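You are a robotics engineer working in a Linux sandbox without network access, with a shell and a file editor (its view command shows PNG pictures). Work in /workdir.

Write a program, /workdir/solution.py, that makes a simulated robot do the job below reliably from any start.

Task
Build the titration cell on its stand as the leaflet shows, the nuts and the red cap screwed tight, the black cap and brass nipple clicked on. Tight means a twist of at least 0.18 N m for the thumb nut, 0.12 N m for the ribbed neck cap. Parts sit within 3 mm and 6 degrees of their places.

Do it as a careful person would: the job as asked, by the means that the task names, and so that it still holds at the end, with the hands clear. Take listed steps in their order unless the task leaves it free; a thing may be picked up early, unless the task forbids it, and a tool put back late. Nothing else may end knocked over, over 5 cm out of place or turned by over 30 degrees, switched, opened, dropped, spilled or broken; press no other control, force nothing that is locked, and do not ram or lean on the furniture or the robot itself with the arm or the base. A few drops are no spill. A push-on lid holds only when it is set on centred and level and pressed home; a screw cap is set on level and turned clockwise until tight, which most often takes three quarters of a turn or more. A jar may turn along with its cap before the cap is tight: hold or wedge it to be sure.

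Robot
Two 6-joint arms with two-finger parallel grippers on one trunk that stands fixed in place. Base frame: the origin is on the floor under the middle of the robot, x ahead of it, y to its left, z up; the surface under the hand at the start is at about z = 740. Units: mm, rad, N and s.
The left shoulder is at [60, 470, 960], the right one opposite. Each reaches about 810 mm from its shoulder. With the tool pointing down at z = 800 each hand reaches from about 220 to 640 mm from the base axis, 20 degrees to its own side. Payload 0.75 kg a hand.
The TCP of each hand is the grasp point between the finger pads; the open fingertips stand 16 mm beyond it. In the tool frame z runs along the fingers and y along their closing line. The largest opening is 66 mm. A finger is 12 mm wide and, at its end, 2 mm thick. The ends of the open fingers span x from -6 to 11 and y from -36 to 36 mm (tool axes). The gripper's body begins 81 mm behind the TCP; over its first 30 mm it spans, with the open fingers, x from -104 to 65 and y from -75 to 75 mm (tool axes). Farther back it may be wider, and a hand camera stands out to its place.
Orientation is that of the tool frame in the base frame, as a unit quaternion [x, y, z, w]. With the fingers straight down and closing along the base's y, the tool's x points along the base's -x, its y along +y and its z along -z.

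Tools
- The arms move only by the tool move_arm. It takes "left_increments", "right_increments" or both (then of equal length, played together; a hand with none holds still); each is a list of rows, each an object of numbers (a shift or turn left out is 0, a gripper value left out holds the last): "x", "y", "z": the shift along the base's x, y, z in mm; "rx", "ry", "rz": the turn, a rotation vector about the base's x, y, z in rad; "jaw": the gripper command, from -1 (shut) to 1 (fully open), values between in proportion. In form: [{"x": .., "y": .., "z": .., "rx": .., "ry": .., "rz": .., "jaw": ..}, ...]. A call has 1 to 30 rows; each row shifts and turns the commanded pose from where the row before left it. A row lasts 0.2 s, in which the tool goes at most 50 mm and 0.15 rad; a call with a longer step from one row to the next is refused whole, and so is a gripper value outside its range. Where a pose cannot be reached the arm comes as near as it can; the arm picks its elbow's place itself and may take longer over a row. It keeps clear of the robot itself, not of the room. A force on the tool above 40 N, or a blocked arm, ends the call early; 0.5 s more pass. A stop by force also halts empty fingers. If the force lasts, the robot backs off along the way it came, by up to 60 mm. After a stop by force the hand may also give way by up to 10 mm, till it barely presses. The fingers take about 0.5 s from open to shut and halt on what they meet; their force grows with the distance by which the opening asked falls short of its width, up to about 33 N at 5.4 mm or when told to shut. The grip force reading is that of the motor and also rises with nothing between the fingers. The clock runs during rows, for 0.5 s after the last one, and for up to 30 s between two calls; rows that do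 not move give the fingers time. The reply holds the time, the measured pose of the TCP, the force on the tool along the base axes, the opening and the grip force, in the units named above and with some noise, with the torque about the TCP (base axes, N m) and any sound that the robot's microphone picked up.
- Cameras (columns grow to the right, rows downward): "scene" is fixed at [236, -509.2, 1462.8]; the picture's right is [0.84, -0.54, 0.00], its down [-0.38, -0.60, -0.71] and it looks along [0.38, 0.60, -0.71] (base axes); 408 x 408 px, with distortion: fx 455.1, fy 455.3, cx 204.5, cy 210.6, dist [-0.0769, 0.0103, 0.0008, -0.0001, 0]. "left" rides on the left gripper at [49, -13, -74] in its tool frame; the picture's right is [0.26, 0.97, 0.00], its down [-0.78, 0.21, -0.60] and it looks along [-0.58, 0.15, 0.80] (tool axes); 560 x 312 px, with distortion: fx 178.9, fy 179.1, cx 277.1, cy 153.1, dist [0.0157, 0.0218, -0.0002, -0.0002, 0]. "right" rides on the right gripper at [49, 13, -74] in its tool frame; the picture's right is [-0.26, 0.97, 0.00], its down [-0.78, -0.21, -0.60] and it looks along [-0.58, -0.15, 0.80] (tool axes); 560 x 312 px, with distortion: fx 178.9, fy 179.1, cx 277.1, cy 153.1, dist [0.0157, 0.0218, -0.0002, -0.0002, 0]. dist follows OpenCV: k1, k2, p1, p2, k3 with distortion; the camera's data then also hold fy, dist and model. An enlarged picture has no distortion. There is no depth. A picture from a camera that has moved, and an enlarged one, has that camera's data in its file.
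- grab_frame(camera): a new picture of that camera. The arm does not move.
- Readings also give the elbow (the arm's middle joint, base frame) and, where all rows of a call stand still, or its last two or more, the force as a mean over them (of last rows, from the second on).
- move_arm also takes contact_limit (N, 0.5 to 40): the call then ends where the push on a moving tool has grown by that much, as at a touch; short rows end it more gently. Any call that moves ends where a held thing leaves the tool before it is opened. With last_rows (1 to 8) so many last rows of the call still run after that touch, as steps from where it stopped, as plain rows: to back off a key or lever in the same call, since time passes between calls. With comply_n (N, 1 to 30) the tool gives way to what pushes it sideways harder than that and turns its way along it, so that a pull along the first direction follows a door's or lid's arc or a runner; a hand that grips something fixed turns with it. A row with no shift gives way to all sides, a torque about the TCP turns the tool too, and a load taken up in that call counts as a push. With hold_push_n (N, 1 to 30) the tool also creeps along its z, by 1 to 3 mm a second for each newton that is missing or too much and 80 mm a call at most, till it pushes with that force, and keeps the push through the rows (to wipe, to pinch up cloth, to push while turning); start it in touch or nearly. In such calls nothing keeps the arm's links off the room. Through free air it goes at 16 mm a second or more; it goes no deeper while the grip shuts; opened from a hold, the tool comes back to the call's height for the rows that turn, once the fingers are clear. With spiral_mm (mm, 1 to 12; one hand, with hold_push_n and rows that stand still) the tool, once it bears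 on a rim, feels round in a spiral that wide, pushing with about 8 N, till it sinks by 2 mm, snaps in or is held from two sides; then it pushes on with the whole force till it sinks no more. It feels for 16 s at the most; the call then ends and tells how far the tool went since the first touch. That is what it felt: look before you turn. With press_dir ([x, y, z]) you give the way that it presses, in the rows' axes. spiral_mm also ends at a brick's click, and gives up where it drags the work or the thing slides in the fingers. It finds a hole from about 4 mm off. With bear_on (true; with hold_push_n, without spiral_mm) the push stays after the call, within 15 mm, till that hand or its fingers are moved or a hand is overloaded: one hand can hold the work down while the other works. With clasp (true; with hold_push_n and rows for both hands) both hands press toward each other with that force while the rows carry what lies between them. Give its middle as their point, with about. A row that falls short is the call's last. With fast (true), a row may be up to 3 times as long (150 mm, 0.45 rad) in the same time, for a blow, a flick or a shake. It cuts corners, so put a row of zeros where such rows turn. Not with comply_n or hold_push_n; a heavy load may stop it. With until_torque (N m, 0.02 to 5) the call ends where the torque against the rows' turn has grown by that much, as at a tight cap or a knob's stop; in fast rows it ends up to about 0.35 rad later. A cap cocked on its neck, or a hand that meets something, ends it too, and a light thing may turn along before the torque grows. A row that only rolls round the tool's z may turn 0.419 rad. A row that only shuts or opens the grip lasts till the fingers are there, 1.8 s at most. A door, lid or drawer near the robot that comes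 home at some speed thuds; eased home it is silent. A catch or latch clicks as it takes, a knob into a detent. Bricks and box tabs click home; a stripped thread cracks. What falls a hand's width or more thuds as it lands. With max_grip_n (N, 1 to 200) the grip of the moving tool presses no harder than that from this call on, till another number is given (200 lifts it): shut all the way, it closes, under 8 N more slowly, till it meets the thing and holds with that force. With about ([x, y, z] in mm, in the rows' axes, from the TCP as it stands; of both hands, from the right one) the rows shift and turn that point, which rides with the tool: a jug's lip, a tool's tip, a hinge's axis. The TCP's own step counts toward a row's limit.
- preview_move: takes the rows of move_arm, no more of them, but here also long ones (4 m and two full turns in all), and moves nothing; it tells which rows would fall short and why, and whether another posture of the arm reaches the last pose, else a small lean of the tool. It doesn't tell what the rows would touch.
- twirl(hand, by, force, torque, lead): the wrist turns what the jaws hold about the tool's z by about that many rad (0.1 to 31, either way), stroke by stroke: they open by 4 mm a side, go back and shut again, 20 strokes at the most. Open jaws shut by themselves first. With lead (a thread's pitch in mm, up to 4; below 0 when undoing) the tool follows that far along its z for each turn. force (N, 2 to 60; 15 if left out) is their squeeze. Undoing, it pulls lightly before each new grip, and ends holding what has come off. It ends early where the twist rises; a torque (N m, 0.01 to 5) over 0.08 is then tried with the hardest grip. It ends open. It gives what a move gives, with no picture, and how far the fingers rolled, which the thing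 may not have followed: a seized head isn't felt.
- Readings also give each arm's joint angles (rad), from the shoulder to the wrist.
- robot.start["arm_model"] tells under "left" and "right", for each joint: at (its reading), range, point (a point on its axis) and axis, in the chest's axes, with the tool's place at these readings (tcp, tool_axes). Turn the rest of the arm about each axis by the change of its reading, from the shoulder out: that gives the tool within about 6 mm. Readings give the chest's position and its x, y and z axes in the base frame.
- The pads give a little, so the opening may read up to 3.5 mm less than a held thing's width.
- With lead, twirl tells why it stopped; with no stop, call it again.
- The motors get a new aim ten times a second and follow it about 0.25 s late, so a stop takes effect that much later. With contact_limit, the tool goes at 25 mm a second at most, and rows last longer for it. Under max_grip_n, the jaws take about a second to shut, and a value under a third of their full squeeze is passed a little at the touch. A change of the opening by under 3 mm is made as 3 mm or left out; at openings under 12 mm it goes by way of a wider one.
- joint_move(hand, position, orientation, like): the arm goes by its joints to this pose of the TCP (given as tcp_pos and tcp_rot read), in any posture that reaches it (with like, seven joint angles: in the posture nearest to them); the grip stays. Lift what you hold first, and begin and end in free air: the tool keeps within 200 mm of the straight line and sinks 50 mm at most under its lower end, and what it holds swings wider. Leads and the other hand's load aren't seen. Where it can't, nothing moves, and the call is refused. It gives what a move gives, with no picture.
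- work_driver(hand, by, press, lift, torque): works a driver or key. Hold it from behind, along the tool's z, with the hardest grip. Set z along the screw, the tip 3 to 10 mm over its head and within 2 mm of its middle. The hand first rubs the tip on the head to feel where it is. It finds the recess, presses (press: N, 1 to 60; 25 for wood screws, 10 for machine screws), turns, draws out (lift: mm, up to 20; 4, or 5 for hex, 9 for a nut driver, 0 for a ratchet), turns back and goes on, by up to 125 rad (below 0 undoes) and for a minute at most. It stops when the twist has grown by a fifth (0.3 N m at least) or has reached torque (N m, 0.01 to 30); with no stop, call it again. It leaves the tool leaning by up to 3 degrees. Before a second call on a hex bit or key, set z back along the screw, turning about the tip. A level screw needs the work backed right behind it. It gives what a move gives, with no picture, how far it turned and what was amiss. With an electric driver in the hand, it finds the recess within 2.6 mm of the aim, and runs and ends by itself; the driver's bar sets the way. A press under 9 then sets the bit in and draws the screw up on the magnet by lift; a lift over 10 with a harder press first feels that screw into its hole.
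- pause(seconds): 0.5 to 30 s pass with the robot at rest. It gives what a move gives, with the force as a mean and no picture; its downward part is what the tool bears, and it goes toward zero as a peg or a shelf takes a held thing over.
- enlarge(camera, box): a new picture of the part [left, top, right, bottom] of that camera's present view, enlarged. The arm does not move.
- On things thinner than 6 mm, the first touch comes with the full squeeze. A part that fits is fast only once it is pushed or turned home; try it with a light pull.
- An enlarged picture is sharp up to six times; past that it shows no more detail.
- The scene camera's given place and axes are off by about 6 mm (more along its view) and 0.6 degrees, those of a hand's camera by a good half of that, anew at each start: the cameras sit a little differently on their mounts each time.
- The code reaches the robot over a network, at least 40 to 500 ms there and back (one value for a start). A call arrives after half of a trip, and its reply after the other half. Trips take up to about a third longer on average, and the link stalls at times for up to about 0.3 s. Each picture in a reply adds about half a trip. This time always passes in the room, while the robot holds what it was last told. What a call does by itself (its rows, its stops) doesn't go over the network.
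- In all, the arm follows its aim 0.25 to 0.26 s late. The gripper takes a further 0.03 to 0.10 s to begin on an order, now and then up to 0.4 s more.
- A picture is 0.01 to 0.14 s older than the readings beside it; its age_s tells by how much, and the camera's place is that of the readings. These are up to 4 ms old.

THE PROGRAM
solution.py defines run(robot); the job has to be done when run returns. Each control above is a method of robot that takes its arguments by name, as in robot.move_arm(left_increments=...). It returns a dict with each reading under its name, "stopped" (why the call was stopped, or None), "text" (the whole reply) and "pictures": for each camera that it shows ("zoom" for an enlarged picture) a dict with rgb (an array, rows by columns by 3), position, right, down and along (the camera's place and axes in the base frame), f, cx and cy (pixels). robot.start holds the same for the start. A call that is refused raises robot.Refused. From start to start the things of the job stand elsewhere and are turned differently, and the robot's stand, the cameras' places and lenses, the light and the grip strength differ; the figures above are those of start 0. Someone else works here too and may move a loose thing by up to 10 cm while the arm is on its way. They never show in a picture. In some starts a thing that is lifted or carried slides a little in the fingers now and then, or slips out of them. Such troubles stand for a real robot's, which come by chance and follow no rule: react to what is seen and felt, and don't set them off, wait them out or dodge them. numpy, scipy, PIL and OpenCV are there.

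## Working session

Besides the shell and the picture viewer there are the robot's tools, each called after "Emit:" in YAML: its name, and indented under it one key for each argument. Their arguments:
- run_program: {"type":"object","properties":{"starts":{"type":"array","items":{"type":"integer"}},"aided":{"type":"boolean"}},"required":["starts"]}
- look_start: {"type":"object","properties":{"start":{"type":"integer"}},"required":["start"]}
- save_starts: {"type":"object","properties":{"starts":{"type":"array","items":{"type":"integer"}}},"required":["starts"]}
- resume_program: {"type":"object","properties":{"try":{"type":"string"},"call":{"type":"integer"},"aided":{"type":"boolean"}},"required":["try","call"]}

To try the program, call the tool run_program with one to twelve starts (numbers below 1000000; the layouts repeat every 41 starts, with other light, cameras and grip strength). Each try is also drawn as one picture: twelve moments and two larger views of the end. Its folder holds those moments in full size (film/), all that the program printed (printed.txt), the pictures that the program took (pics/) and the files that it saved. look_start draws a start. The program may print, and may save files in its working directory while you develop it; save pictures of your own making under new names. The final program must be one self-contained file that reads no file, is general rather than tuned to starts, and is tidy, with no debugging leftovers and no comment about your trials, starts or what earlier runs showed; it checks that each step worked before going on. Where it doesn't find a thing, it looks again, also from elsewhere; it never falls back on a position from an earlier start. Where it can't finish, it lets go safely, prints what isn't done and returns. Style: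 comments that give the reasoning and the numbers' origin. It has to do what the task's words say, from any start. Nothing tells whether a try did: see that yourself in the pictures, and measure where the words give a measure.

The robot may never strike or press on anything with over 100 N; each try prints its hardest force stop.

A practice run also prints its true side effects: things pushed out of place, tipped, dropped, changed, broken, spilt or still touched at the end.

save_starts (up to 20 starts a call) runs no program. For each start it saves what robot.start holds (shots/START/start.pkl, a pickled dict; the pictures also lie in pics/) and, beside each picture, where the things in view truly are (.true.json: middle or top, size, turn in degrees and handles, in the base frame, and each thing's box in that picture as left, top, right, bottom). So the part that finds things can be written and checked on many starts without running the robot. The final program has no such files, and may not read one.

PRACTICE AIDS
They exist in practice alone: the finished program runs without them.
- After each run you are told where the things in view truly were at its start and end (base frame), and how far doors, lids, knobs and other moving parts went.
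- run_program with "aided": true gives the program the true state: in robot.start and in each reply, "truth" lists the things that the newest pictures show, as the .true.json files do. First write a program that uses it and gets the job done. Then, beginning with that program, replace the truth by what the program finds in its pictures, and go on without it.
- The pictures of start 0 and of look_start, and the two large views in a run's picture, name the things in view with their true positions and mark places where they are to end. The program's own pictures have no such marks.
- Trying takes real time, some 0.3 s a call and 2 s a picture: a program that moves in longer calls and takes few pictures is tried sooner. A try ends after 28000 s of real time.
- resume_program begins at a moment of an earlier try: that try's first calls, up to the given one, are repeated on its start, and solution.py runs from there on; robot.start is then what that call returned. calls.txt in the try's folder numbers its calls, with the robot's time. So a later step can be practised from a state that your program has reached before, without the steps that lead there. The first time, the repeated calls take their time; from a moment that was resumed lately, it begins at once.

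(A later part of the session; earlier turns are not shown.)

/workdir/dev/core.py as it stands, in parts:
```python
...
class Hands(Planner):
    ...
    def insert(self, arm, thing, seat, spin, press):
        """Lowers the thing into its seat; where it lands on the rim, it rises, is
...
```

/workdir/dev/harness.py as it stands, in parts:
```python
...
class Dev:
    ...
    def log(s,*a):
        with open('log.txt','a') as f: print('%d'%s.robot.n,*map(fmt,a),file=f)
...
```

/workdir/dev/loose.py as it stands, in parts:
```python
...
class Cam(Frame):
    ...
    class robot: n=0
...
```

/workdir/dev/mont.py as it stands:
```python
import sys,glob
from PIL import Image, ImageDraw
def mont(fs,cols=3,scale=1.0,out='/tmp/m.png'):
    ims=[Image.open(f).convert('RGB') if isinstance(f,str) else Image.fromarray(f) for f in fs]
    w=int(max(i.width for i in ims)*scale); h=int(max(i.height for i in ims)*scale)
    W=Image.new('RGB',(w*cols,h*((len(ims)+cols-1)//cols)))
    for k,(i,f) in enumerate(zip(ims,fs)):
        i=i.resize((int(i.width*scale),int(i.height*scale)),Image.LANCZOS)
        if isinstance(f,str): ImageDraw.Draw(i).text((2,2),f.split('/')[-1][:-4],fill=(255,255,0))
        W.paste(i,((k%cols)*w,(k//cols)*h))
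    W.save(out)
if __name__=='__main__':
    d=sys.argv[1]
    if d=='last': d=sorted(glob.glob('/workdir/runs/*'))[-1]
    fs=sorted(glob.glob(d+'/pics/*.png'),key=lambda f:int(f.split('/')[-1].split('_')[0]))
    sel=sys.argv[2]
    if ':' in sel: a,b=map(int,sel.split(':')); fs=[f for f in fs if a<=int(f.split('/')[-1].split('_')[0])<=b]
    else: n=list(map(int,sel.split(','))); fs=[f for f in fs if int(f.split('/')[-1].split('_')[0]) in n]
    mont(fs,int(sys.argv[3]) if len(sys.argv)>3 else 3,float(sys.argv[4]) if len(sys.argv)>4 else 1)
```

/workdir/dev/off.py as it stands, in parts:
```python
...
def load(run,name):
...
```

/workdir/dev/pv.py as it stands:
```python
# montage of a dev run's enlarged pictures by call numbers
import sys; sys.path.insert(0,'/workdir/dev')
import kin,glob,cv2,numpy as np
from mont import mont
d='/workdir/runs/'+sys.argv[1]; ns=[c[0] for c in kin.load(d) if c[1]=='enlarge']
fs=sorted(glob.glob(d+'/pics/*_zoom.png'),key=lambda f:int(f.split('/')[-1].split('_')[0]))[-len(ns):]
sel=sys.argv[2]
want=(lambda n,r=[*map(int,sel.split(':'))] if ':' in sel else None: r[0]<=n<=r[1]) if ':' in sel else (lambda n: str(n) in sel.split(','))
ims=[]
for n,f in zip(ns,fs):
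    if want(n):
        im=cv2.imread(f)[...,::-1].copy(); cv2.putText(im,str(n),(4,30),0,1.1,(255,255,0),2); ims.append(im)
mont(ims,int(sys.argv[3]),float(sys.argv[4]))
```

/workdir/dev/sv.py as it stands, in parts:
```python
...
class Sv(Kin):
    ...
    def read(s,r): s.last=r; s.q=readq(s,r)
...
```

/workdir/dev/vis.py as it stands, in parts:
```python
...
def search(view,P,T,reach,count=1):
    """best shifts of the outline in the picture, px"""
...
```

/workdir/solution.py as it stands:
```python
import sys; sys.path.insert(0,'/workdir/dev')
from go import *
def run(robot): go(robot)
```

```bash
cd /workdir; for f in runs/0[4-7]*/log.txt; do l=$(grep -h "SEATED bar" $f | head -1); [ -z "$l" ] && continue; g=$(grep -h "grasped stir bar" $f | tail -1 | sed 's/.*grasped stir bar//' | cut -c1-30); p=$(grep -h "plan stir bar" $f | tail -1 | sed 's/.*plan stir bar//'); a=$(grep -h "bar at" $f | tail -1 | sed 's/.*bar at//' | cut -c1-20); echo "$(echo $f | cut -d/ -f2) $g $p $a $(echo $l | sed 's/.*SEATED bar//')"; done | tail -130
```

```text
042_start1  7.20 8.10 [-0.3 -0.3 -0.3] [-  -8.51 ('left', 90)  36 [ 0.5 -0.7 42. ]  [ 2.3 -0.5 7. ] 0.79
043_start11  7.20 8.90 [ 0.6 -0.5 -0.2] [-  -10.46 ('left', 90)  36 [ 0.3 -1.  44.1]  [ 3.2 -2.2 7.5] -0.22
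043_start12  7.20 8.90 [1.  0.9 1. ] [-3.5  -12.35 ('right', 80)  36 [-0.8 -0.5 44.4]  [-0.2 -1.2 7.5] -2.37
043_start2  7.00 8.90 [-0.7 -0.   0.2] [   -10.37 ('left', 90)  36 [-0.4 -0.7 42.7]  [2.1 0.1 7.5] 0.21
043_start3  7.20 8.90 [ 0.9 -1.3  0.2] [-  -11.49 ('left', 90)  36 [-0.3 -0.3 43.2]  [ 0.3 -1.8 7.5] 2.18
043_start5  7.00 8.90 [-1.4 -1.3 -0.5] [0  -10.34 ('left', 90)  36 [-0.2 -0.1 43.3]  [ 2. -3.8 7.5] 0.89
043_start7  7.30 8.90 [0.1 0.3 0.5] [-3.2  -12.42 ('right', 80)  36 [-0.9  0.8 45.5]  [-3.1 1.5 7.5] -0.81
043_start8  7.30 8.90 [-0.3  0.2 -0.7] [-  -19.02 ('right', 62)  44 [ 0.6  0.9 50.9]  [0. 0. 7.5] -0.00
043_start9  7.00 8.90 [-0.2 -1.9 -0.6] [-  -10.49 ('left', 90)  36 [ 0.6 -0.3 44.7]  [-0.7 2.5 7.5] -0.46
045_start0  7.10 8.90 [-0.3  0.7 -0.5] [-  (0, 'left', 90)  [-0.6 -0.1 42.9] [   [-1.2 -0.1 7.5] 0.35
045_start13  7.20 8.90 [-1.   0.5  0.3] [-  (2, 'left', 91)  [-0.  -0.  44.1] [   [1.7 1.7 7.5] -3.05
045_start15  7.20 8.90 [-0.1  1.2 -0.6] [   (2, 'left', 90)  [ 0.7  0.1 43.4] [   [-0.1 0.1 7.5] 1.40
045_start16  7.20 8.90 [-0.   1.5 -0.1] [-  (-1, 'left', 91)  [ 0.6 -0.5 43.6] [   [-0.5 0.8 7.5] 0.64
045_start17  7.10 8.90 [ 0.1  0.5 -0. ] [-  (2, 'left', 90)  [-0.2  0.3 43.2] [   [0.9 0.3 7.5] -1.02
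045_start4  7.10 8.90 [-0.8 -0.4  0.2] [-  (2, 'left', 91)  [-0.6 -1.  42.5] [-  [-0.5 -0.1 7.5] -0.95
046_start1  7.20 8.90 [-0.3  0.6 -0.3] [-  (2, 'left', 90)  [-0.7 -0.5 42.2] [-  [-1.1 0.1 7.5] -0.55
046_start14  7.00 8.90 [ 0.4 -1.1 -0.6] [-  (1, 'left', 91)  [ 0.1 -0.4 42.8] [   [-2.4 0.2 7.5] -0.74
046_start15  7.40 8.90 [ 1.   0.8 -0.3] [-  (2, 'left', 90)  [ 0.4 -0.7 44.9] [   [-0.4 0.1 7.5] 0.37
046_start19  7.20 8.90 [ 1.2  1.4 -0.8] [   (2, 'left', 90)  [ 0.   0.4 44.6] [-  [-2.6 0.3 7.5] 0.09
046_start4  7.10 8.90 [-1.7  0.6 -0.5] [-  (2, 'left', 91)  [ 0.1  0.1 43.1] [-  [0.9 0.4 7.5] -1.05
046_start43  7.20 8.90 [ 0.5 -0.4 -0.2] [   (2, 'left', 91)  [ 0.7  0.5 43.5] [0  [-0.3 1.1 7.5] -3.47
046_start44  7.20 8.90 [-0.5 -0.2 -0.2] [   (2, 'left', 91)  [-0.7  0.4 43.3] [0  [ 0.9 -0.2 7.5] -0.22
047_start1  7.20 8.90 [ 0.1 -0.2 -0.2] [-  (7, 'left', 90)  [-0.4 -0.5 43.5] [   [-1.1 -0.4 7.5] 0.36
047_start15  7.20 8.90 [ 1.   0.8 -0.1] [   (7, 'left', 91)  [-0.5 -0.9 42.4] [   [ 0.8 -1. 7.5] 3.85
047_start17  7.10 8.90 [-0.2 -0.2 -0.6] [   (7, 'left', 90)  [-0.3  0.2 44.2] [-  [2.5 1.1 7.5] -2.42
047_start18  7.10 8.90 [ 0.1 -0.4 -1.4] [-  (2, 'right', 90)  [-0.5 -0.3 44.8] [   [-1.7 0.1 7.5] 1.74
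047_start19  7.20 8.90 [ 0.5 -1.3  0.8] [-  (3, 'left', 91)  [-0.5  0.  43.4] [   [-1.2 -0.4 7.5] 0.34
047_start46  7.10 8.90 [ 0.  -0.2 -0.5] [   (7, 'left', 90)  [ 0.  -0.3 43.1] [0  [-0.4 0.7 7.5] -0.61
047_start47  7.00 8.90 [ 0.2  0.2 -0.4] [-  (7, 'left', 90)  [ 0.2 -0.2 43.8] [-  [0.4 0. 7.5] 1.11
047_start48  7.00 8.90 [-0.1  1.2 -0.5] [   (6, 'right', 91)  [-0.3  0.3 44. ] [-  [0.3 0.5 7.5] 1.27
052_start41  7.30 8.90 [ 0.5  0.6 -0.7] [   (8, 'left', 90)  [ 0.   0.4 42.2] [   [0.7 0.4 7.5] 0.30
052_start43  7.20 8.90 [ 0.1 -0.9 -0.1] [-  (8, 'left', 90)  [ 0.5 -0.5 44.1] [   [0.9 0.2 7.5] -2.86
052_start45  7.10 8.90 [-1.3 -0.1 -1.2] [   (8, 'left', 91)  [-0.7  0.3 43.6] [   [-1.8 0.1 7.5] 0.72
052_start48  7.00 8.90 [-0.3 -0.4 -0. ] [0  (7, 'right', 90)  [ 0.2 -1.2 41.7] [   [10.5 1.7 7.5] -16.89
052_start49  7.00 8.90 [-1.5  0.2 -1.4] [-  (8, 'left', 90)  [-0.3  0.6 43.2] [   [-2.8 -0.3 7.5] 0.48
052_start51  7.20 8.90 [-1.1 -0.6 -0.7] [-  (8, 'left', 90)  [ 0.5  0.  43.6] [   [ 1.9 -0.2 7.5] 0.54
052_start52  7.30 8.90 [ 0.4  1.7 -0.8] [0  (8, 'left', 91)  [-0.4 -0.8 43.8] [1  [-1.6 0.3 7.5] -0.52
052_start53  7.20 8.90 [ 0.6  0.1 -0.2] [0  (6, 'right', 91)  [-0.1 -0.3 41.8] [   [1.3 0.3 7.5] -0.18
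052_start54  7.20 8.90 [ 0.4  0.6 -1.1] [-  (7, 'left', 89)  [ 0.2  0.6 45.3] [   [6.6 3.7 7.5] -6.80
052_start57  7.00 8.90 [1.6 0.3 0.6] [-2.4  (9, 'left', 90)  [-0.6  0.4 43.4] [0  [-2.3 -0.1 7.5] 0.29
059_start41  7.00 8.90 [-0.7  0.6 -0.5] [-  (-1, 'left', 100)  [ 0.2 -0.1 39.2] [-  [3.5 0.2 7.5] 0.71
059_start48  7.00 8.90 [-0.1 -0.4 -0.8] [-  (-3, 'right', 79)  [-1.1  0.2 39.5] [-  [-3.8 0.7 7.5] 1.04
059_start56  7.00 8.90 [-0.4 -0.4 -0.4] [   (-2, 'left', 100)  [ 0.4 -0.9 39.5] [   [0.7 1. 7.5] -1.88
059_start59  7.20 8.90 [ 0.   0.4 -1.4] [-  (-3, 'right', 80)  [-0.3  0.7 39.8] [0  [-2.8 0.2 7.5] 0.30
059_start83  7.20 8.90 [-0.1  0.6 -0.5] [-  (-1, 'left', 80)  [ 1.3 -0.3 40.8] [   [2.8 0.3 7.5] 0.39
059_start88  7.10 8.90 [-0.3 -0.6 -0.6] [-  (-3, 'right', 100)  [ 0.2  0.7 39.1] [1  [0.5 1.1 7.5] -0.19
063_start60  7.20 8.90 [ 1.  -0.3 -0. ] [   (9, 'left', 90)  [-0.1  0.6 41.6] [   [-0.9 -0.6 7.5] -0.28
063_start82  7.20 8.90 [-0.3 -0.2 -0.4] [   (8, 'left', 91)  [ 0.6  0.1 42.9] [0  [-0.7 1.4 7.5] -0.36
063_start83  7.20 8.90 [ 0.6 -1.2  0.6] [-  (9, 'left', 90)  [ 0.2 -0.3 43.8] [   [ 1.2 -0.1 7.5] 0.22
063_start84  7.20 8.90 [ 0.7 -0.8 -0.1] [-  (9, 'left', 90)  [ 0.7 -0.1 44.9] [   [ 0.7 -1.2 7.5] 0.36
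063_start89  7.10 8.90 [-0.7 -0.2 -0.4] [   (7, 'right', 90)  [ 0.5 -0.2 43. ] [1  [ 0.3 -0.1 7.5] 1.00
063_start90  7.00 8.90 [-0.8  1.7 -1.6] [-  (8, 'left', 91)  [-0.1 -0.  43.5] [   [-2. -0.6 7.5] -0.17
063_start93  7.10 8.90 [ 0.4 -0.4  0.4] [-  (9, 'left', 90)  [-0.5  0.7 41.8] [-  [-0.7 1.1 7.5] 0.75
063_start94  7.00 8.90 [0.1 0.4 0.2] [-2.8  (6, 'right', 90)  [ 0.2 -0.6 42.4] [2  [-1.3 -1.7 7.5] 3.56
063_start95  7.20 8.90 [-0.5  0.4 -0.4] [   (8, 'left', 90)  [ 0.7  0.3 45.3] [-  [-1.7 1.4 7.5] -0.01
063_start97  7.20 8.90 [-0.7  0.4 -0.4] [   (8, 'left', 90)  [-0.5 -0.6 43.6] [   [1.8 0.4 7.5] 0.35
064_start100  7.30 8.90 [-1.2 -0.5 -0.9] [-  (3, 'right', 80)  [-0.1 -0.  40.7] [2  [-0.6 0.4 7.5] 0.74
064_start101  7.20 8.90 [-0.7  0.3 -1. ] [-  (8, 'left', 90)  [ 0.3  0.4 43.8] [   [-1.3 1. 7.5] -1.13
064_start135  7.10 8.90 [-0.9  0.4 -1. ] [   (8, 'left', 90)  [-0.3 -0.1 42.7] [-  [0.2 0.5 7.5] -1.42
064_start85  7.00 8.90 [-0.3  0.8 -0.5] [-  (9, 'left', 90)  [-0.9  0.5 43.2] [0  [-1.1 -0.1 7.5] 0.16
064_start86  7.10 8.90 [-0.9 -1.7 -0.3] [-  (9, 'left', 90)  [ 0.6 -0.1 44.9] [   [-0.8 0.3 7.5] -0.46
064_start87  7.30 8.90 [ 0.2 -0.8 -0.7] [-  (8, 'left', 90)  [ 0.4  0.3 43.8] [   [0.3 0.1 7.5] -0.84
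064_start88  7.10 8.90 [-0.5  0.1 -1. ] [-  (2, 'right', 90)  [ 0.1  0.8 41.7] [-  [0.4 1.2 7.5] 0.78
064_start91  7.00 8.90 [-0.9  1.8 -0.2] [-  (9, 'left', 89)  [-0.4  0.2 43.2] [-  [0.4 1. 7.5] -1.40
064_start92  7.00 8.90 [-0.9  0.1 -0.6] [-  (9, 'left', 90)  [ 0.2  0.3 43.3] [   [-0.8 0.2 7.5] -0.66
064_start96  7.10 8.90 [-0.4  1.6 -0.7] [   (8, 'left', 90)  [ 0.4  0.4 43.1] [   [ 1. -0.5 7.5] 1.52
064_start98  7.30 8.90 [-1.  -0.2 -0.4] [   (9, 'left', 91)  [ 1.   0.4 44.8] [-  [-9.5 0.5 7.5] -17.61
064_start99  7.00 8.90 [ 1.2 -0.7 -0.2] [-  (8, 'left', 89)  [ 0.2  0.3 43.9] [   [3.6 6.3 7.5] 1.01
065_start98  7.00 8.90 [-0.2  0.1 -0.7] [   (8, 'left', 91)  [-0.8  0.5 43.7] [   [-2.3 0.3 7.5] 0.02
068_start98  7.00 8.90 [ 0.8 -0.1  0.6] [-   [ 0.1  1.  43.9] [   [0.3 1.3 7.5] 0.30
069_start123  7.30 8.90 [-0.6 -0.9  2.6] [   (11, 'left', 91)  [-0.1 -0.1 43.9] [   [3.6 3.8 7.5] 0.06
069_start125  7.20 8.90 [-0.7 -0.7  0.5] [-  (9, 'left', 90)  [ 0.5 -0.2 43. ] [-  [5.7 2.3 7.5] -1.73
069_start127  7.10 8.90 [-0.8 -0.  -0.1] [-  (9, 'left', 90)  [ 0.3  0.1 43.4] [   [ 6.1 -1.6 7.5] -0.21
069_start129  7.20 8.90 [ 0.5 -0.5 -1.2] [0  (1, 'right', 80)  [-0.2  0.4 44.8] [0  [5. 4. 7.5] 0.39
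069_start131  7.00 8.90 [ 0.6  1.4 -1.2] [-  (8, 'left', 90)  [-0.2 -0.5 43.4] [   [2.7 5.8 7.5] -0.09
069_start133  7.00 8.90 [-0.5  1.2 -1.1] [-  (8, 'left', 90)  [-0.9 -0.5 41.4] [-  [4.5 2. 7.5] 1.09
069_start136  7.20 8.90 [-0.8  0.1  0.1] [-  (9, 'left', 89)  [ 0.8  0.2 43.9] [   [1.9 7.1 7.5] 1.44
069_start139  7.00 8.90 [-0.7  1.2 -0.2] [-  (8, 'left', 91)  [-0.6 -0.6 43. ] [-  [5.2 4.2 7.5] -0.79
070_start124  7.00 8.90 [-0.5  0.1 -0.3] [    [ 0.7 -0.4 43.9] [   [9.5 4. 0. ] 0.54
070_start127  7.10 8.90 [-1.2 -0.1 -0.4] [0   [-0.1 -0.2 43.2] [   [ 3.2 -1.5 -0. ] -0.20
070_start129  7.30 8.90 [-0.3  1.3 -0.3] [   (6, 'left', 80)  [-0.5 -0.6 43. ] [-  [4. 3.9 0. ] 0.25
070_start133  7.00 8.90 [-0.5 -0.8 -0.1] [-   [-0.2  0.3 42.1] [   [7.6 2.6 0. ] 1.31
070_start137  7.20 8.90 [-0.9 -0.9 -0.5] [-  (8, 'left', 90)  [-0.5 -0.4 43.6] [   [3.5 4. 0. ] -0.12
070_start139  7.00 8.90 [-1.4  1.1 -0.8] [-   [-0.7  0.  44.1] [   [4.6 4.5 0. ] -0.02
071_start164  7.00 8.90 [ 0.3  0.2 -0.8] [-  (8, 'left', 90)  [-0.5  0.2 43.3] [   True [-0.9 -0.5 0. ] -0.05
071_start165  7.00 8.90 [ 0.1 -0.4 -0. ] [-  (9, 'left', 90)  [-0.3 -0.1 43.1] [0  True [-0. 1.2 0. ] 0.41
071_start166  7.00 8.90 [-0.5  0.8 -1.5] [   (8, 'left', 90)  [-0.1 -0.  42.9] [   True [0.2 0.2 0. ] -0.36
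071_start167  7.00 8.90 [-0.1 -1.3  0.6] [   (9, 'left', 90)  [-0.1 -0.2 41.8] [-  True [1.6 0.2 0. ] 0.57
071_start168  7.10 8.90 [-0.6  1.  -0.8] [   (9, 'left', 91)  [-0.7 -0.5 41.6] [-  True [-0.9 0.5 0. ] 0.15
071_start169  7.30 8.90 [ 0.   1.7 -0.9] [   (9, 'left', 90)  [ 0.6  0.2 43.2] [0  True [0.2 1.4 0. ] -0.36
071_start170  7.00 8.90 [-2.   0.  -0.8] [-  (3, 'right', 90)  [ 0.5 -0.6 42.3] [-  True [-0.7 -0.2 0. ] -0.76
071_start171  7.30 8.90 [ 1.6  1.2 -0.1] [-  (7, 'right', 91)  [ 0.2 -0.8 43.5] [0  True [-1. -0.4 0. ] 0.70
071_start172  7.10 8.90 [ 0.4 -0.9  0.1] [-  (8, 'left', 90)  [-1.   0.2 41.6] [-  True [ 0.2 -0.1 0. ] -0.26
071_start173  7.20 8.90 [-1.1 -1.4 -1.4] [1  (-1, 'right', 90)  [-0.2  1.  45.2] [   True [2.5 0.3 0. ] -3.23
071_start174  7.30 8.90 [1.4 0.1 0.8] [-3.7  (10, 'left', 90)  [ 0.1  0.2 43.6] [   True [-0.4 -0.1 -0. ] 1.88
071_start175  7.30 8.90 [0.1 0.6 0.8] [-4.5  (9, 'left', 90)  [-0.4 -0.4 43.3] [   True [0.5 0.1 0. ] 0.21
072_start171  7.30 8.90 [-0.3  1.6  0.4] [-  (7, 'right', 90)  [-0.6 -0.2 42.8] [2  True [1.4 0.5 0. ] -0.72
072_start173  7.20 8.90 [-0.1  0.4 -0.3] [-  (6, 'right', 80)  [-0.   0.9 44. ] [-  True [ 0.5 2. -0. ] 0.70
072_start174  7.30 8.90 [-0.3 -0.4  0.1] [-  (9, 'left', 90)  [ 0.3 -0.  43. ] [-  True [-1.3 0.3 -0. ] 1.24
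072_start175  7.30 8.90 [ 0.2 -0.4  0.3] [-  (9, 'left', 90)  [ 0.3 -0.8 43.7] [   True [1. 0.5 0. ] -0.15
072_start176  7.20 8.90 [0.3 0.5 0.8] [-1.3  (7, 'right', 90)  [-0.3  0.5 42.8] [1  True [-1.6 0.3 0. ] 0.00
072_start177  7.20 8.90 [ 2.  -1.6 -0. ] [-  (8, 'left', 90)  [ 0.4 -0.2 44.2] [   True [0.6 2. 0. ] -1.61
072_start178  7.00 8.90 [-1.  -0.3  0.2] [-  (9, 'left', 90)  [-0.7 -0.2 42.8] [-  True [-1. 0.6 0. ] 0.48
072_start179  7.00 8.90 [-0.2  0.3 -0.5] [-  (8, 'left', 90)  [ 0.1 -0.5 43. ] [   True [0.8 0.5 0. ] 0.47
072_start180  7.00 8.90 [-0.3  2.3  1. ] [   (10, 'left', 90)  [ 0.4 -0.2 43.5] [   False [-0. -0. 0.] -0.00
072_start181  7.10 8.90 [ 0.5 -0.1 -0.3] [-  (8, 'left', 90)  [ 0.2 -0.3 44. ] [   True [-0.3 0.6 -0. ] 0.86
072_start182  7.20 8.90 [-0.9 -0.7 -0.1] [-  (5, 'right', 90)  [-0.2 -0.1 41.7] [-  True [ 0.3 -0.3 0. ] -0.95
072_start183  7.40 8.90 [ 1.7 -1.1  0.8] [-  (9, 'left', 90)  [ 0. -0. 44.] [ 1.1  True [ 4.7 -0.3 0. ] -0.57
```

```bash
cd /workdir; cat dev/go.py; cat runs/066*/solution.py runs/067*/solution.py | head -60; cat runs/072_start180/loads.txt | head -20; python3 - <<'E'
import pickle
L=pickle.load(open('/workdir/runs/072_start180/log.pkl','rb'))
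print(type(L),len(L))
for i in (236,237,249,250): 
    e=L[i]; print(i,str(e)[:900]); print()
E
```

```text
from harness import *
import traceback,glob,re
class Rig(Dev,Job):
    stop=None
    def save(s,name):
        Dev.save(s,name.replace(' ','_'))
        if name==s.stop: raise KeyboardInterrupt
    def work(s):
        if not hasattr(s,'done'): s.done=[]
        if not hasattr(s,'to_do'): s.to_do=[n for n in [*POCKETS,*LOOSE,*HOLES] if n not in s.done]
        if not s.done:
            s.survey(); s.done.append('survey'); s.save('survey')
        stand=s.named['stand']
        if 'stand' not in s.done:
            s.persist(stand,None,lambda: s.pull_near(stand)); s.done.append('stand'); s.save('stand')
        for step in s.steps():
            if step[1] not in s.done:
                s.fit_part(*step); s.done.append(step[1]); s.save(step[1])
        s.withdraw()
def homes(g):
    for t in g.named.values():
        if isinstance(t.home,tuple): t.home=Seat(*t.home,6 if t.home[0].name=='tray' else -t.kind.foot)
def resume(robot,run,name):
    d=glob.glob('/workdir/runs/%s'%run)[0]; n=int(re.findall(r'SAVED %s call (\d+)'%name,open(d+'/log.txt').read())[-1])
    g=restore(d+'/state_%s.pkl'%name,robot,n)
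    kinds={'stand':STAND,'tray':TRAY,'rack':RACK,'leaflet':LEAFLET,**LOOSE,**{k:v[0] for k,v in {**POCKETS,**HOLES}.items()}}
    for k,t in g.named.items(): t.kind=kinds[k]
    homes(g)
    return g
def go(robot,stop=None,state=None):
    if state: g=resume(robot,*state)
    else: g=Rig(Log(robot))
    g.stop=stop
    if not hasattr(g,'flaws'): g.flaws=[]
    try: g.work(); print('ALL DONE',g.flaws)
    except KeyboardInterrupt: print('stopped after',stop)
    except Exception as e:
        g.log('FAILED',traceback.format_exc()); g.save('failed'); print('FAILED after',g.done[-1:],repr(e)); g.withdraw()
    g.log('cpu',time.process_time())
    return g
import sys; sys.path.insert(0,'/workdir/dev')
from pour import *
def run(robot):
    force_pour(1,True)
    g=resume(robot,'064_start98','stir_bar'); g.done.remove('stir bar'); g.to_do.append('stir bar'); g.pourings=3; g.flaws=[]; g.stop='stir bar'
    try: g.work()
    except KeyboardInterrupt: print('done')
    except Exception: print(traceback.format_exc())
import sys; sys.path.insert(0,'/workdir/dev')
from pour import *
def run(robot):
    force_pour(3,True)
    g=resume(robot,'064_start98','stir_bar'); g.done.remove('stir bar'); g.to_do.append('stir bar'); g.pourings=3; g.flaws=[]; g.stop='stir bar'
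    try: g.work()
    except KeyboardInterrupt: print('done')
    except Exception: print(traceback.format_exc())
-1 0.8983 0.24666 1.46922 0.00041 1.43696 0.89713 0.89727 0.25082 1.46838 -0.00187 1.43538 0.895 0.4 0.4 0.4 -0.07 -0.08 -0.02
1 0.94201 0.44708 1.11029 0.00015 1.5923 0.94 0.9386 0.45269 1.11542 -0.00017 1.58799 0.937 1.2 2.1 2.1 -0.11 0.02 -0.03
1 0.47318 -0.32232 2.03259 0.0072 1.2058 -0.02856 0.47578 -0.29723 2.03615 0.00748 1.20558 -0.028 3.1 2.4 2.5 -0.07 0.07 0.01
-1 0.79358 0.54289 0.98862 0.00032 1.442 0.00812 0.79697 0.54937 1.00386 -0.00238 1.4422 0.01 -5.5 4.6 -1.5 -0.03 0.0 -0.03
-1 0.70472 0.58983 0.85501 0.00176 1.57617 0.00426 0.70824 0.59791 0.86417 0.00172 1.5768 0.005 -5.6 5.6 -3.6 -0.11 -0.08 0.05
-1 0.4109 0.02945 2.03079 0.74982 0.65324 -1.7781 0.41108 0.06615 2.02441 0.74392 0.66645 -1.773 4.4 -1.7 0.9 0.03 0.14 -0.09
-1 1.02636 0.11549 1.84578 -0.59686 0.76161 1.60532 0.951 0.11292 1.88003 -0.428 0.74904 1.199 -1.9 3.8 -0.9 -0.07 -0.03 -0.04
-1 1.02636 0.11549 1.84578 -0.59686 0.76161 1.60532 1.02224 0.11871 1.86036 -0.59231 0.75887 1.6 -0.9 2.3 -0.4 0.07 0.03 0.06
-1 0.79295 0.31343 1.35791 -0.15631 1.18564 -0.83925 0.79438 0.31694 1.37379 -0.15689 1.18029 -0.838 -5.0 4.1 -1.8 -0.05 -0.12 -0.03
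-1 0.66026 0.17934 1.55838 0.12768 1.00299 0.74255 0.66213 0.21586 1.56054 0.12568 1.00441 0.74 5.1 -3.3 1.1 0.06 0.03 -0.02
-1 0.75264 -0.03133 2.01849 -0.06347 0.53225 -0.00123 0.74944 -0.00033 2.0182 -0.06113 0.5382 0.0 3.9 -3.3 0.1 0.05 0.11 0.03
-1 0.74318 0.60423 0.82533 -0.04453 1.6073 -0.01772 0.74646 0.60176 0.85309 -0.0452 1.59224 -0.017 -7.3 5.9 -2.6 -0.05 -0.14 0.01
-1 0.4765 -0.31789 2.02855 -0.03904 1.21704 -0.04777 0.48012 -0.29327 2.02783 -0.04193 1.22205 -0.047 3.3 -2.4 1.7 0.1 0.09 -0.03
1 0.92495 0.64929 0.86027 -0.00666 1.20688 0.01379 0.92036 0.65459 0.87432 -0.00689 1.21302 0.012 -4.8 -7.9 -1.3 -0.11 0.05 0.01
1 1.19184 0.43838 1.39255 -0.68811 0.75385 1.4413 1.18761 0.48551 1.39235 -0.68199 0.75533 1.436 3.1 6.4 0.1 -0.08 0.05 -0.08
1 0.75414 0.52824 1.22148 0.32254 0.89731 -1.39887 0.76003 0.53116 1.23693 0.30926 0.89696 -1.384 -3.7 -3.8 -1.0 0.01 -0.09 -0.01
1 0.75414 0.52824 1.22148 0.32254 0.89731 -1.39887 0.75775 0.53165 1.23664 0.31423 0.8969 -1.4 -4.5 -4.8 -1.1 0.04 -0.1 -0.04
1 0.87867 0.68956 0.81181 0.07877 1.19634 0.77476 0.87601 0.69557 0.8271 0.079 1.19382 0.771 -1.1 -2.7 0.5 -0.02 0.06 0.03
1 1.02653 0.7504 0.68975 -0.24268 1.30498 -0.84783 1.02317 0.75675 0.70501 -0.24092 1.30559 -0.843 -5.3 -9.5 -2.4 0.14 -0.05 0.02
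1 0.95634 0.38344 1.40829 -0.10128 0.6941 -0.00901 0.95811 0.43002 1.40659 -0.09798 0.69945 -0.016 2.6 5.0 -0.7 -0.06 -0.03 0.01
<class 'tuple'> 5Traceback (most recent call last):
  File "<stdin>", line 5, in <module>
IndexError: tuple index out of range
```

```bash
cd /workdir; cat dev/harness.py | head -90; cat > solution.py <<'E'
import sys; sys.path.insert(0,'/workdir/dev')
import numpy as np
def run(robot):
    robot.enlarge(camera='left',box=[190,60,370,300])
    robot.enlarge(camera='right',box=[140,40,420,290])
    r=robot.move_arm(left_increments=[{"jaw":2*12.9/66-1},{}])
    print(r['text'])
    robot.enlarge(camera='left',box=[190,60,370,300])
    robot.enlarge(camera='right',box=[140,40,420,290])
E
```

```text
import sys,pickle,os,time
sys.path.insert(0,'/workdir/dev')
import core
from core import *
from kin import Log,truth
np.set_printoptions(precision=1,suppress=True,linewidth=200)
def fmt(a): return '%.2f'%a if isinstance(a,(float,np.floating)) else str(a)
def overlay(view,fit,label):
    sc=1.25; im=cv2.resize(view.image.clip(0,255).astype(np.uint8),None,fx=sc,fy=sc,interpolation=cv2.INTER_CUBIC)
    for (P,T),col in zip(fit.outlines(fit.twist),[(255,0,255)]+[(0,255,0)]*30):
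        for u in view.project(P): cv2.circle(im,tuple(np.round(((u+.5)*sc-.5)*16).astype(int)),12,col,-1,cv2.LINE_AA,4)
    cv2.putText(im,label,(3,im.shape[0]-6),0,.5,(255,255,0),1,cv2.LINE_AA); return im
class Dev:
    nfit=0
    def log(s,*a):
        with open('log.txt','a') as f: print('%d'%s.robot.n,*map(fmt,a),file=f)
    def save(s,name):
        r=s.robot; objs=[s,s.scene,*s.arms,*[a.camera for a in s.arms]]
        for o in objs: o.robot=None
        pickle.dump(s,open('state_%s.pkl'%name,'wb'))
        for o in objs: o.robot=r
        s.log('SAVED',name,'call',r.n)
def restore(path,robot,n=0):
    s=pickle.load(open(path,'rb')); r=Log(robot); r.n=n
    for o in [s,s.scene,*s.arms,*[a.camera for a in s.arms]]: o.robot=r
    for a in s.arms:
        if a.side+'_tcp_pos' in robot.start: a.note(robot.start)
    return s
_run=Fit.run
def run(f,*a,**k):
    t=time.time(); _run(f,*a,**k); r=f.view.camera.robot; Dev.nfit+=1; os.makedirs('fits',exist_ok=True)
    label='%d.%d %s %s %s %s'%(r.n,Dev.nfit,f.view.camera.name,f.things[0].name,' '.join('%.2f'%x for x in f.support[:4]),f.count[:4])
    cv2.imwrite('fits/%04d_%03d.jpg'%(r.n,Dev.nfit),overlay(f.view,f,label)[...,::-1])
    with open('log.txt','a') as o: print(label,'d',f.twist[:3],f.twist[3:6]/DEG,'%.2fs'%(time.time()-t),file=o)
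    return f
Fit.run=run

_call=Arm.call
def call(a,name,**k):
    r=_call(a,name,**k)
    if a.aim is not None and not r['stopped']:
        with open('loads.txt','a') as f: print(a.sign,*a.aim.round(5),*a.q.round(5),*r[a.side+'_ft_force'],*r[a.side+'_torque'],file=f)
    for l in r['text'].split('\n'):
        if not l.startswith(('left_','right_','chest','time_s','left joints','right joints')):
            with open('log.txt','a') as f: print(a.robot.n,'TEXT',l,file=f)
    return r
Arm.call=call
```

Emit:
resume_program:
  try: "runs/072_start180"
  call: 249

```text
start 180: the program ran to its end; ended at 452 s after 5 calls; force stops 0; side effects: tc cup is still touched; picture: runs/073_start180/film.png
truly, at the start (base frame, mm): cell stand middle [492.0, 90.0, 813.0], turned -107.0 degrees; cell cup middle [641.0, 249.0, 777.0], turned -97.0 degrees; cell gasket middle [445.0, 234.0, 745.0], turned -92.0 degrees; cell head middle [442.0, 372.0, 754.0], turned -120.0 degrees; spacer middle [543.0, -54.0, 784.0], turned -89.0 degrees; spacer middle [544.0, -109.0, 784.0], turned -89.0 degrees; small stir bar middle [545.0, -164.0, 756.0], turned -89.0 degrees; joint sleeve middle [488.0, -56.0, 754.0], turned -89.0 degrees; joint sleeve middle [489.0, -111.0, 754.0], turned -89.0 degrees; joint sleeve middle [490.0, -166.0, 754.0], turned -89.0 degrees; septum plug middle [492.0, -221.0, 751.0], turned -89.0 degrees; generator electrode middle [665.0, -141.0, 806.0], turned -99.0 degrees; indicator electrode middle [649.0, -240.0, 810.0], turned -99.0 degrees; gas inlet middle [672.0, -92.0, 807.0], turned -99.0 degrees; bead tube middle [657.0, -190.0, 848.0], turned -99.0 degrees; vent stopper middle [547.0, -219.0, 754.0], turned -89.0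 degrees
truly, at the end (base frame, mm): cell stand middle [377.0, 73.0, 813.0], turned -102.0 degrees; cell cup middle [376.0, 72.0, 817.0], turned -123.0 degrees; cell gasket middle [445.0, 234.0, 745.0], turned -92.0 degrees; cell head middle [442.0, 372.0, 754.0], turned -120.0 degrees; spacer middle [389.0, 127.0, 820.0], turned -41.0 degrees; spacer middle [366.0, 19.0, 820.0], turned -68.0 degrees; small stir bar middle [377.0, 73.0, 788.0], turned 168.0 degrees; joint sleeve middle [488.0, -111.0, 754.0], turned -88.0 degrees; joint sleeve middle [490.0, -166.0, 754.0], turned -88.0 degrees; septum plug middle [491.0, -221.0, 751.0], turned -88.0 degrees; generator electrode middle [665.0, -141.0, 806.0], turned -99.0 degrees; indicator electrode middle [649.0, -240.0, 810.0], turned -99.0 degrees; gas inlet middle [672.0, -92.0, 807.0], turned -99.0 degrees; bead tube middle [657.0, -190.0, 848.0], turned -99.0 degrees; vent stopper middle [546.0, -219.0, 754.0], turned -88.0 degrees; thumb nut middle [560.0, 325.0, 748.0], turned -82.0 degrees
time_s: 451.3
left_tcp_pos: [377.0, 71.6, 833.8]
left_tcp_rot: [0.794, 0.608, 0.024, -0.008]
left_ft_force: [1.7, -1.4, 2.0]
left_mean force: [0.73, -0.95, 1.37]
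left_torque: [0.12, 0.03, -0.05]
left_finger_gap: 11.2
left_grip_force: 0.1
left_joint angles: [0.918, 0.691, 0.0, 1.29, -0.052, 1.176, -0.899]
left_elbow: [204.1, 282.1, 1153.1]
right_tcp_pos: [398.1, -101.8, 936.4]
right_tcp_rot: [0.701, -0.519, -0.371, -0.319]
right_ft_force: [-1.7, -0.8, 1.1]
right_mean force: [-1.64, -0.8, 0.54]
right_torque: [0.03, 0.04, 0.03]
right_finger_gap: 65.8
right_grip_force: 0.0
right_joint angles: [0.494, 0.426, 0.0, 1.738, 1.213, 1.07, -2.068]
right_elbow: [217.0, -385.9, 1209.2]
left joints allow a turn about the tool's z of: [2.094, -3.84]
chest position: [-0.0, -0.2, 960.0]
chest axes: [[1.0, 0.0, 0.0], [0.0, 1.0, 0.0], [0.0, 0.0, 1.0]]
```

```bash
cd /workdir; sed -n 1,60p dev/kin.py | grep -n -A28 "class Log"; python3 - <<'E'
import pickle
L=pickle.load(open('/workdir/runs/072_start180/log.pkl','rb'))
for x in L: print(type(x), str(x)[:200])
E
python3 dev/pv.py 073_start180 1:6 4 0.7
```

```text
38:class Log:
39-    def __init__(s,robot):
40-        s.r=robot; s.start=robot.start; s.Refused=robot.Refused; s.n=0; s.f=open('log.pkl','wb'); s.note={}
41-        s.dump('start',{},robot.start)
42-    def dump(s,name,k,r):
43-        d={a:b for a,b in r.items() if a not in('pictures',)}
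44-        d['pictures']={c:{a:b for a,b in p.items() if a!='rgb'} for c,p in r.get('pictures',{}).items()}
45-        pickle.dump((s.n,name,k,d,dict(s.note)),s.f); s.f.flush()
46-    def __getattr__(s,name):
47-        def f(**k):
48-            s.n+=1
49-            r=getattr(s.r,name)(**k); s.dump(name,k,r); return r
50-        return f
51-def load(d):
52-    f=open(d+'/log.pkl','rb'); o=[]
53-    while True:
54-        try: o.append(pickle.load(f))
55-        except EOFError: return o
56-class Arm(Kin):
57-    def __init__(s,robot,side):
58-        super().__init__(side,robot.start); s.r=robot; s.qc=s.q0.copy(); s.last=robot.start
59-    def rows(s,qs):
60-        out=[]; p0,R0=s.fk(s.qc)
<class 'int'> 0
<class 'str'> start
<class 'dict'> {}
<class 'dict'> {'stopped': None, 'text': 'time_s: 0.0\nleft_tcp_pos: [326.7, 137.2, 991.7]\nleft_tcp_rot: [0.001, 1.0, 0.005, -0.003]\nleft_ft_force: [0.1, 0.1, 0.3]\nleft_torque: [0.04, -0.01, -0.04]\nleft_finger_g
<class 'dict'> {}Traceback (most recent call last):
  File "/workdir/dev/pv.py", line 5, in <module>
    d='/workdir/runs/'+sys.argv[1]; ns=[c[0] for c in kin.load(d) if c[1]=='enlarge']
                                                      ~~~~~~~~^^^
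  File "/workdir/dev/kin.py", line 52, in load
    f=open(d+'/log.pkl','rb'); o=[]
FileNotFoundError: [Errno 2] No such file or directory: '/workdir/runs/073_start180/log.pkl'
```

View /tmp/m.png

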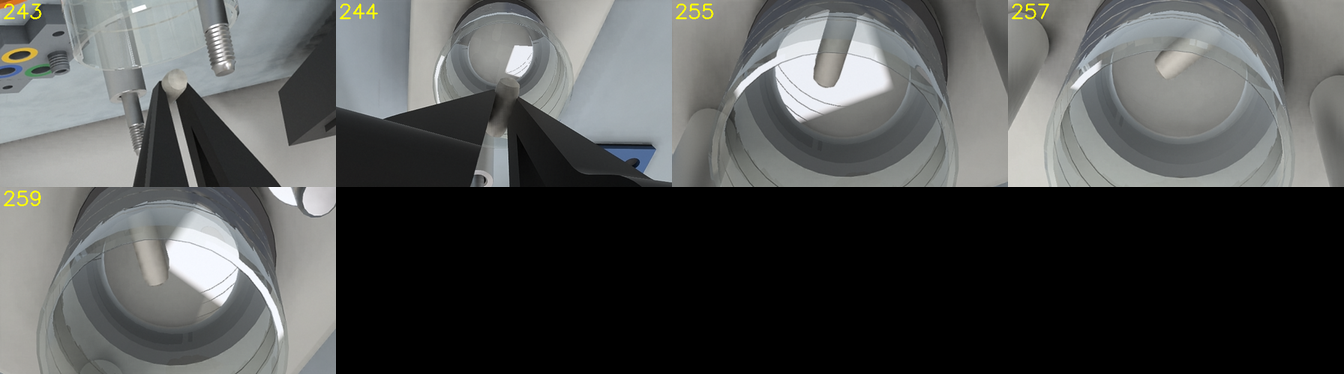

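```bash
cd /workdir/dev; cat > /tmp/a.py <<'E'
import glob,re,numpy as np,kin
rows=[]
for d in sorted(glob.glob('/workdir/runs/0[4-7]*')):
    if re.search(r'/0(4[0-4]|59|6[5-9]|70)',d): continue
    try: T=open(d+'/log.txt').read()
    except: continue
    m=re.search(r'(\d+) bar at \[([^\]]*)\]',T); s=re.search(r'SEATED bar (True |False )?\[([^\]]*)\] ([-\d.]+)',T)
    if not(m and s): continue
    n=int(m.group(1)); L={c[0]:c for c in kin.load(d)}
    c=L[n+1]; side=[k for k in c[2] if 'increments' in k][0].split('_')[0]
    off=[float(x) for x in s.group(2).split()]
    if s.group(1)=='False ': off[0]=99
    g=lambda k:L[k][3][side+'_finger_gap']
    rows.append((abs(off[0]),d[-12:],side,g(n),g(n+1),g(n+2),L[n+1][3][side+'_grip_force'],round(2*0+ (c[2][side+'_increments'][0]['jaw']+1)*33,1),round(L[n+1][3]['time_s']-L[n][3]['time_s'],2),m.group(2),off[:2],np.round(np.subtract(L[n+1][3][side+'_tcp_pos'],L[n][3][side+'_tcp_pos']),1)))
for r in sorted(rows,key=lambda r:-r[0]): print(*r[1:])
E
python3 - < /tmp/a.py; ls ../runs/073_start180/pics
```

```text
072_start180 left 7.0 13.2 13.2 0.0 12.9 1.3  0.4 -0.2 43.5 [99, -0.0] [-0.4  0.1 -1.4]
/052_start48 right 7.0 13.1 13.1 0.1 12.9 1.2  0.2 -1.2 41.7 [10.5, 1.7] [ 0.  -0.3  0.9]
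/064_start98 left 7.0 13.0 13.0 0.1 12.9 1.3  1.   0.4 44.8 [-9.5, 0.5] [-0.1  1.  -1.5]
/052_start54 left 7.2 10.6 13.7 0.1 12.9 1.0  0.2  0.6 45.3 [6.6, 3.7] [ 0.3  1.1 -3.9]
072_start183 left 7.4 11.8 12.0 0.0 12.9 1.3  0. -0. 44. [4.7, -0.3] [ 0.5  0.3 -1.1]
/064_start99 left 7.0 13.2 13.2 0.2 12.9 1.2  0.2  0.3 43.9 [3.6, 6.3] [ 0.2 -0.2  1.1]
/052_start49 left 7.0 13.1 13.1 0.0 12.9 1.4 -0.3  0.6 43.2 [-2.8, -0.3] [-0.9  0.4 -1.5]
/046_start19 left 7.2 13.2 13.2 0.1 12.9 1.6  0.   0.4 44.6 [-2.6, 0.3] [ 0.  -0.1  0. ]
/047_start17 left 7.1 13.1 13.1 0.0 12.9 1.3 -0.3  0.2 44.2 [2.5, 1.1] [ 1.2 -0.8 -1.2]
071_start173 right 7.2 13.2 13.2 0.0 12.9 1.4 -0.2  1.  45.2 [2.5, 0.3] [-0.4  0.   0.1]
/046_start14 left 7.0 13.1 13.1 0.0 12.9 1.6  0.1 -0.4 42.8 [-2.4, 0.2] [ 0.6  1.1 -0.4]
/052_start57 left 7.0 13.2 13.2 0.1 12.9 1.4 -0.6  0.4 43.4 [-2.3, -0.1] [-0.1  0.5 -2. ]
/063_start90 left 7.0 11.7 13.0 0.0 12.9 1.3 -0.1 -0.  43.5 [-2.0, -0.6] [-0.6  1.  -2.4]
/052_start51 left 7.2 11.1 11.3 0.1 12.9 1.2  0.5  0.  43.6 [1.9, -0.2] [-0.5  1.4 -1.6]
/052_start45 left 7.1 13.8 13.8 0.0 12.9 2.1 -0.7  0.3 43.6 [-1.8, 0.1] [-1.3 -0.1 -2.1]
/063_start97 left 7.2 12.4 13.1 0.1 12.9 1.1 -0.5 -0.6 43.6 [1.8, 0.4] [ 0.9 -0.2 -0.8]
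/045_start13 left 7.2 12.4 12.4 0.1 12.9 1.5 -0.  -0.  44.1 [1.7, 1.7] [ 0.8  0.6 -1.2]
/047_start18 right 7.1 13.1 13.1 0.1 12.9 1.5 -0.5 -0.3 44.8 [-1.7, 0.1] [0.5 0.5 1.3]
/063_start95 left 7.2 13.2 13.2 0.1 12.9 1.1  0.7  0.3 45.3 [-1.7, 1.4] [-0.2  0.1 -1.4]
/052_start52 left 7.3 13.2 13.2 0.1 12.9 1.5 -0.4 -0.8 43.8 [-1.6, 0.3] [ 0.7  0.5 -1.1]
071_start167 left 7.0 12.9 12.9 0.1 12.9 3.8 -0.1 -0.2 41.8 [1.6, 0.2] [ 0.8 -0.1  0.4]
072_start176 right 7.2 13.0 13.2 0.2 12.9 1.1 -0.3  0.5 42.8 [-1.6, 0.3] [-0.1  0.4 -0.4]
072_start171 right 7.3 12.9 13.2 0.1 12.9 1.6 -0.6 -0.2 42.8 [1.4, 0.5] [ 0.2 -0.2 -0.5]
/052_start53 right 7.2 13.2 13.2 0.1 12.9 1.2 -0.1 -0.3 41.8 [1.3, 0.3] [ 0.7 -0.3 -0.2]
/063_start94 right 7.0 13.1 13.1 0.0 12.9 1.3  0.2 -0.6 42.4 [-1.3, -1.7] [-0.4 -0.4 -1.2]
064_start101 left 7.2 11.6 13.2 0.1 12.9 2.2  0.3  0.4 43.8 [-1.3, 1.0] [-0.5  0.8 -3.4]
072_start174 left 7.3 13.2 13.2 0.1 12.9 1.2  0.3 -0.  43.  [-1.3, 0.3] [ 1.5 -0.6  0.2]
s/045_start0 left 7.1 13.1 13.1 0.1 12.9 1.3 -0.6 -0.1 42.9 [-1.2, -0.1] [-0.4  0.  -0.4]
/047_start19 left 7.2 13.2 13.2 0.1 12.9 1.5 -0.5  0.  43.4 [-1.2, -0.4] [ 0.4  0.5 -1.6]
/063_start83 left 7.0 12.9 13.1 0.1 12.9 1.4  0.2 -0.3 43.8 [1.2, -0.1] [ 0.4  0.8 -0.9]
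s/046_start1 left 7.2 11.7 11.7 0.0 12.9 1.3 -0.7 -0.5 42.2 [-1.1, 0.1] [ 0.1 -0.1 -0.4]
s/047_start1 left 7.2 11.3 11.4 0.0 12.9 1.3 -0.4 -0.5 43.5 [-1.1, -0.4] [-0.2  0.1 -1.7]
/064_start85 left 7.0 10.5 13.7 0.0 12.9 2.2 -0.9  0.5 43.2 [-1.1, -0.1] [-0.4 -0.4 -1.9]
/064_start96 left 7.1 11.5 11.5 0.0 12.9 1.4  0.4  0.4 43.1 [1.0, -0.5] [-0.3  0.2 -0.7]
071_start171 right 7.3 12.9 13.2 0.1 12.9 1.4  0.2 -0.8 43.5 [-1.0, -0.4] [ 0.8 -0.4 -0.9]
072_start175 left 7.3 12.7 13.2 0.1 12.9 1.1  0.3 -0.8 43.7 [1.0, 0.5] [ 0.1 -0.2 -0.4]
072_start178 left 7.0 13.0 13.0 0.0 12.9 1.3 -0.7 -0.2 42.8 [-1.0, 0.6] [ 1.4 -1.1  0. ]
/045_start17 left 7.1 13.1 13.1 0.0 12.9 1.4 -0.2  0.3 43.2 [0.9, 0.3] [-0.2  0.4 -0.5]
s/046_start4 left 7.1 13.1 13.1 0.1 12.9 1.0  0.1  0.1 43.1 [0.9, 0.4] [ 1.  -1.3  0.6]
/046_start44 left 7.2 11.0 11.0 0.2 12.9 1.2 -0.7  0.4 43.3 [0.9, -0.2] [ 0.4  0.3 -1.7]
/052_start43 left 7.2 11.6 11.6 0.0 12.9 1.5  0.5 -0.5 44.1 [0.9, 0.2] [ 0.   0.1 -1.6]
/063_start60 left 7.2 13.0 13.0 0.0 12.9 1.0 -0.1  0.6 41.6 [-0.9, -0.6] [ 0.   0.2 -0.4]
071_start164 left 7.0 10.4 13.3 0.0 12.9 1.3 -0.5  0.2 43.3 [-0.9, -0.5] [-0.2  0.9 -1.6]
071_start168 left 7.1 12.0 13.1 0.1 12.9 1.2 -0.7 -0.5 41.6 [-0.9, 0.5] [-0.6  0.3 -1.2]
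/047_start15 left 7.2 11.5 13.7 0.0 12.9 1.8 -0.5 -0.9 42.4 [0.8, -1.0] [-1.2  1.3 -1.9]
/064_start86 left 7.1 13.1 13.1 0.3 12.9 1.4  0.6 -0.1 44.9 [-0.8, 0.3] [-0.1  0.4 -1.3]
/064_start92 left 7.0 11.5 11.5 0.1 12.9 1.0  0.2  0.3 43.3 [-0.8, 0.2] [-0.3  0.8 -1.4]
072_start179 left 7.0 12.8 13.1 0.0 12.9 1.4  0.1 -0.5 43.  [0.8, 0.5] [-0.8  0.8 -1. ]
/052_start41 left 7.0 12.9 13.2 0.0 12.9 1.2  0.   0.4 42.2 [0.7, 0.4] [ 0.1  0.1 -0.3]
/063_start82 left 7.2 12.6 13.2 0.0 12.9 1.0  0.6  0.1 42.9 [-0.7, 1.4] [-0.5  0.2 -1.1]
/063_start84 left 7.0 13.0 13.0 0.1 12.9 1.1  0.7 -0.1 44.9 [0.7, -1.2] [-1.   1.1 -2.6]
/063_start93 left 7.1 10.5 13.3 0.1 12.9 1.0 -0.5  0.7 41.8 [-0.7, 1.1] [-1.3  0.8 -1.4]
071_start170 right 7.0 12.4 13.1 0.0 12.9 1.0  0.5 -0.6 42.3 [-0.7, -0.2] [0.1 1.5 0. ]
064_start100 right 7.0 12.3 13.2 0.0 12.9 1.4 -0.1 -0.  40.7 [-0.6, 0.4] [-0.5  0.7  1.2]
072_start177 left 7.2 12.9 13.2 0.1 12.9 1.6  0.4 -0.2 44.2 [0.6, 2.0] [ 0.2  1.5 -1.2]
/045_start16 left 7.0 12.3 13.1 0.1 12.9 1.2  0.6 -0.5 43.6 [-0.5, 0.8] [ 0.6  0.4 -0.8]
s/045_start4 left 7.1 12.1 12.1 0.0 12.9 1.0 -0.6 -1.  42.5 [-0.5, -0.1] [ 1.  -0.3 -0.8]
071_start175 left 7.3 12.4 13.5 0.0 12.9 2.0 -0.4 -0.4 43.3 [0.5, 0.1] [ 0.4  0.2 -1. ]
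072_start173 right 7.2 12.7 13.4 0.0 12.9 2.1 -0.   0.9 44.  [0.5, 2.0] [-0.1  0.1 -1.9]
/046_start15 left 7.2 13.5 13.5 0.0 12.9 1.9  0.4 -0.7 44.9 [-0.4, 0.1] [0.3 0.1 1. ]
/047_start46 left 7.1 11.6 11.6 0.0 12.9 1.5  0.  -0.3 43.1 [-0.4, 0.7] [ 0.1  0.8 -1.9]
/047_start47 left 7.0 11.8 13.1 0.0 12.9 1.6  0.2 -0.2 43.8 [0.4, 0.0] [ 0.7  0.6 -1. ]
/064_start88 right 7.1 13.3 13.3 0.1 12.9 1.2  0.1  0.8 41.7 [0.4, 1.2] [-0.1  0.3  0.1]
/064_start91 left 7.0 12.9 12.9 0.0 12.9 1.4 -0.4  0.2 43.2 [0.4, 1.0] [ 0.1 -0.7 -1.5]
071_start174 left 7.3 13.2 13.2 0.1 12.9 1.0  0.1  0.2 43.6 [-0.4, -0.1] [-0.1  0.2 -0.5]
/046_start43 left 7.2 10.4 13.5 0.0 12.9 2.1  0.7  0.5 43.5 [-0.3, 1.1] [-0.6  0.4 -1.5]
/047_start48 right 7.0 13.1 13.1 0.1 12.9 1.4 -0.3  0.3 44.  [0.3, 0.5] [0.3 0.8 0.4]
/063_start89 right 7.1 12.9 13.1 0.1 12.9 1.7  0.5 -0.2 43.  [0.3, -0.1] [ 0.2 -0.4 -0.5]
/064_start87 left 7.3 12.2 13.3 0.0 12.9 1.2  0.4  0.3 43.8 [0.3, 0.1] [-0.3  0.4 -0.6]
072_start181 left 7.1 11.0 11.0 0.1 12.9 1.2  0.2 -0.3 44.  [-0.3, 0.6] [ 0.4  0.9 -0.9]
072_start182 right 7.2 13.2 13.2 0.2 12.9 1.0 -0.2 -0.1 41.7 [0.3, -0.3] [ 0.1  0.2 -1.3]
064_start135 left 7.1 11.5 11.8 0.1 12.9 1.0 -0.3 -0.1 42.7 [0.2, 0.5] [ 0.9 -1.1 -0.1]
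071_start166 left 7.0 11.7 13.3 0.0 12.9 1.9 -0.1 -0.  42.9 [0.2, 0.2] [-0.4  0.5 -2.4]
071_start169 left 7.3 13.0 13.3 0.1 12.9 1.2  0.6  0.2 43.2 [0.2, 1.4] [-0.3  0.3 -1.5]
071_start172 left 7.1 13.0 13.2 0.1 12.9 5.9 -1.   0.2 41.6 [0.2, -0.1] [ 0.2 -1.3  0.3]
/045_start15 left 7.2 12.1 13.1 0.0 12.9 1.0  0.7  0.1 43.4 [-0.1, 0.1] [-0.8  0.7 -0.5]
071_start165 left 7.0 12.9 13.2 0.1 12.9 1.3 -0.3 -0.1 43.1 [-0.0, 1.2] [ 0.3  0.1 -1.7]
289_zoom.json
289_zoom.png
290_zoom.json
290_zoom.png
292_zoom.json
292_zoom.png
293_zoom.json
293_zoom.png
```

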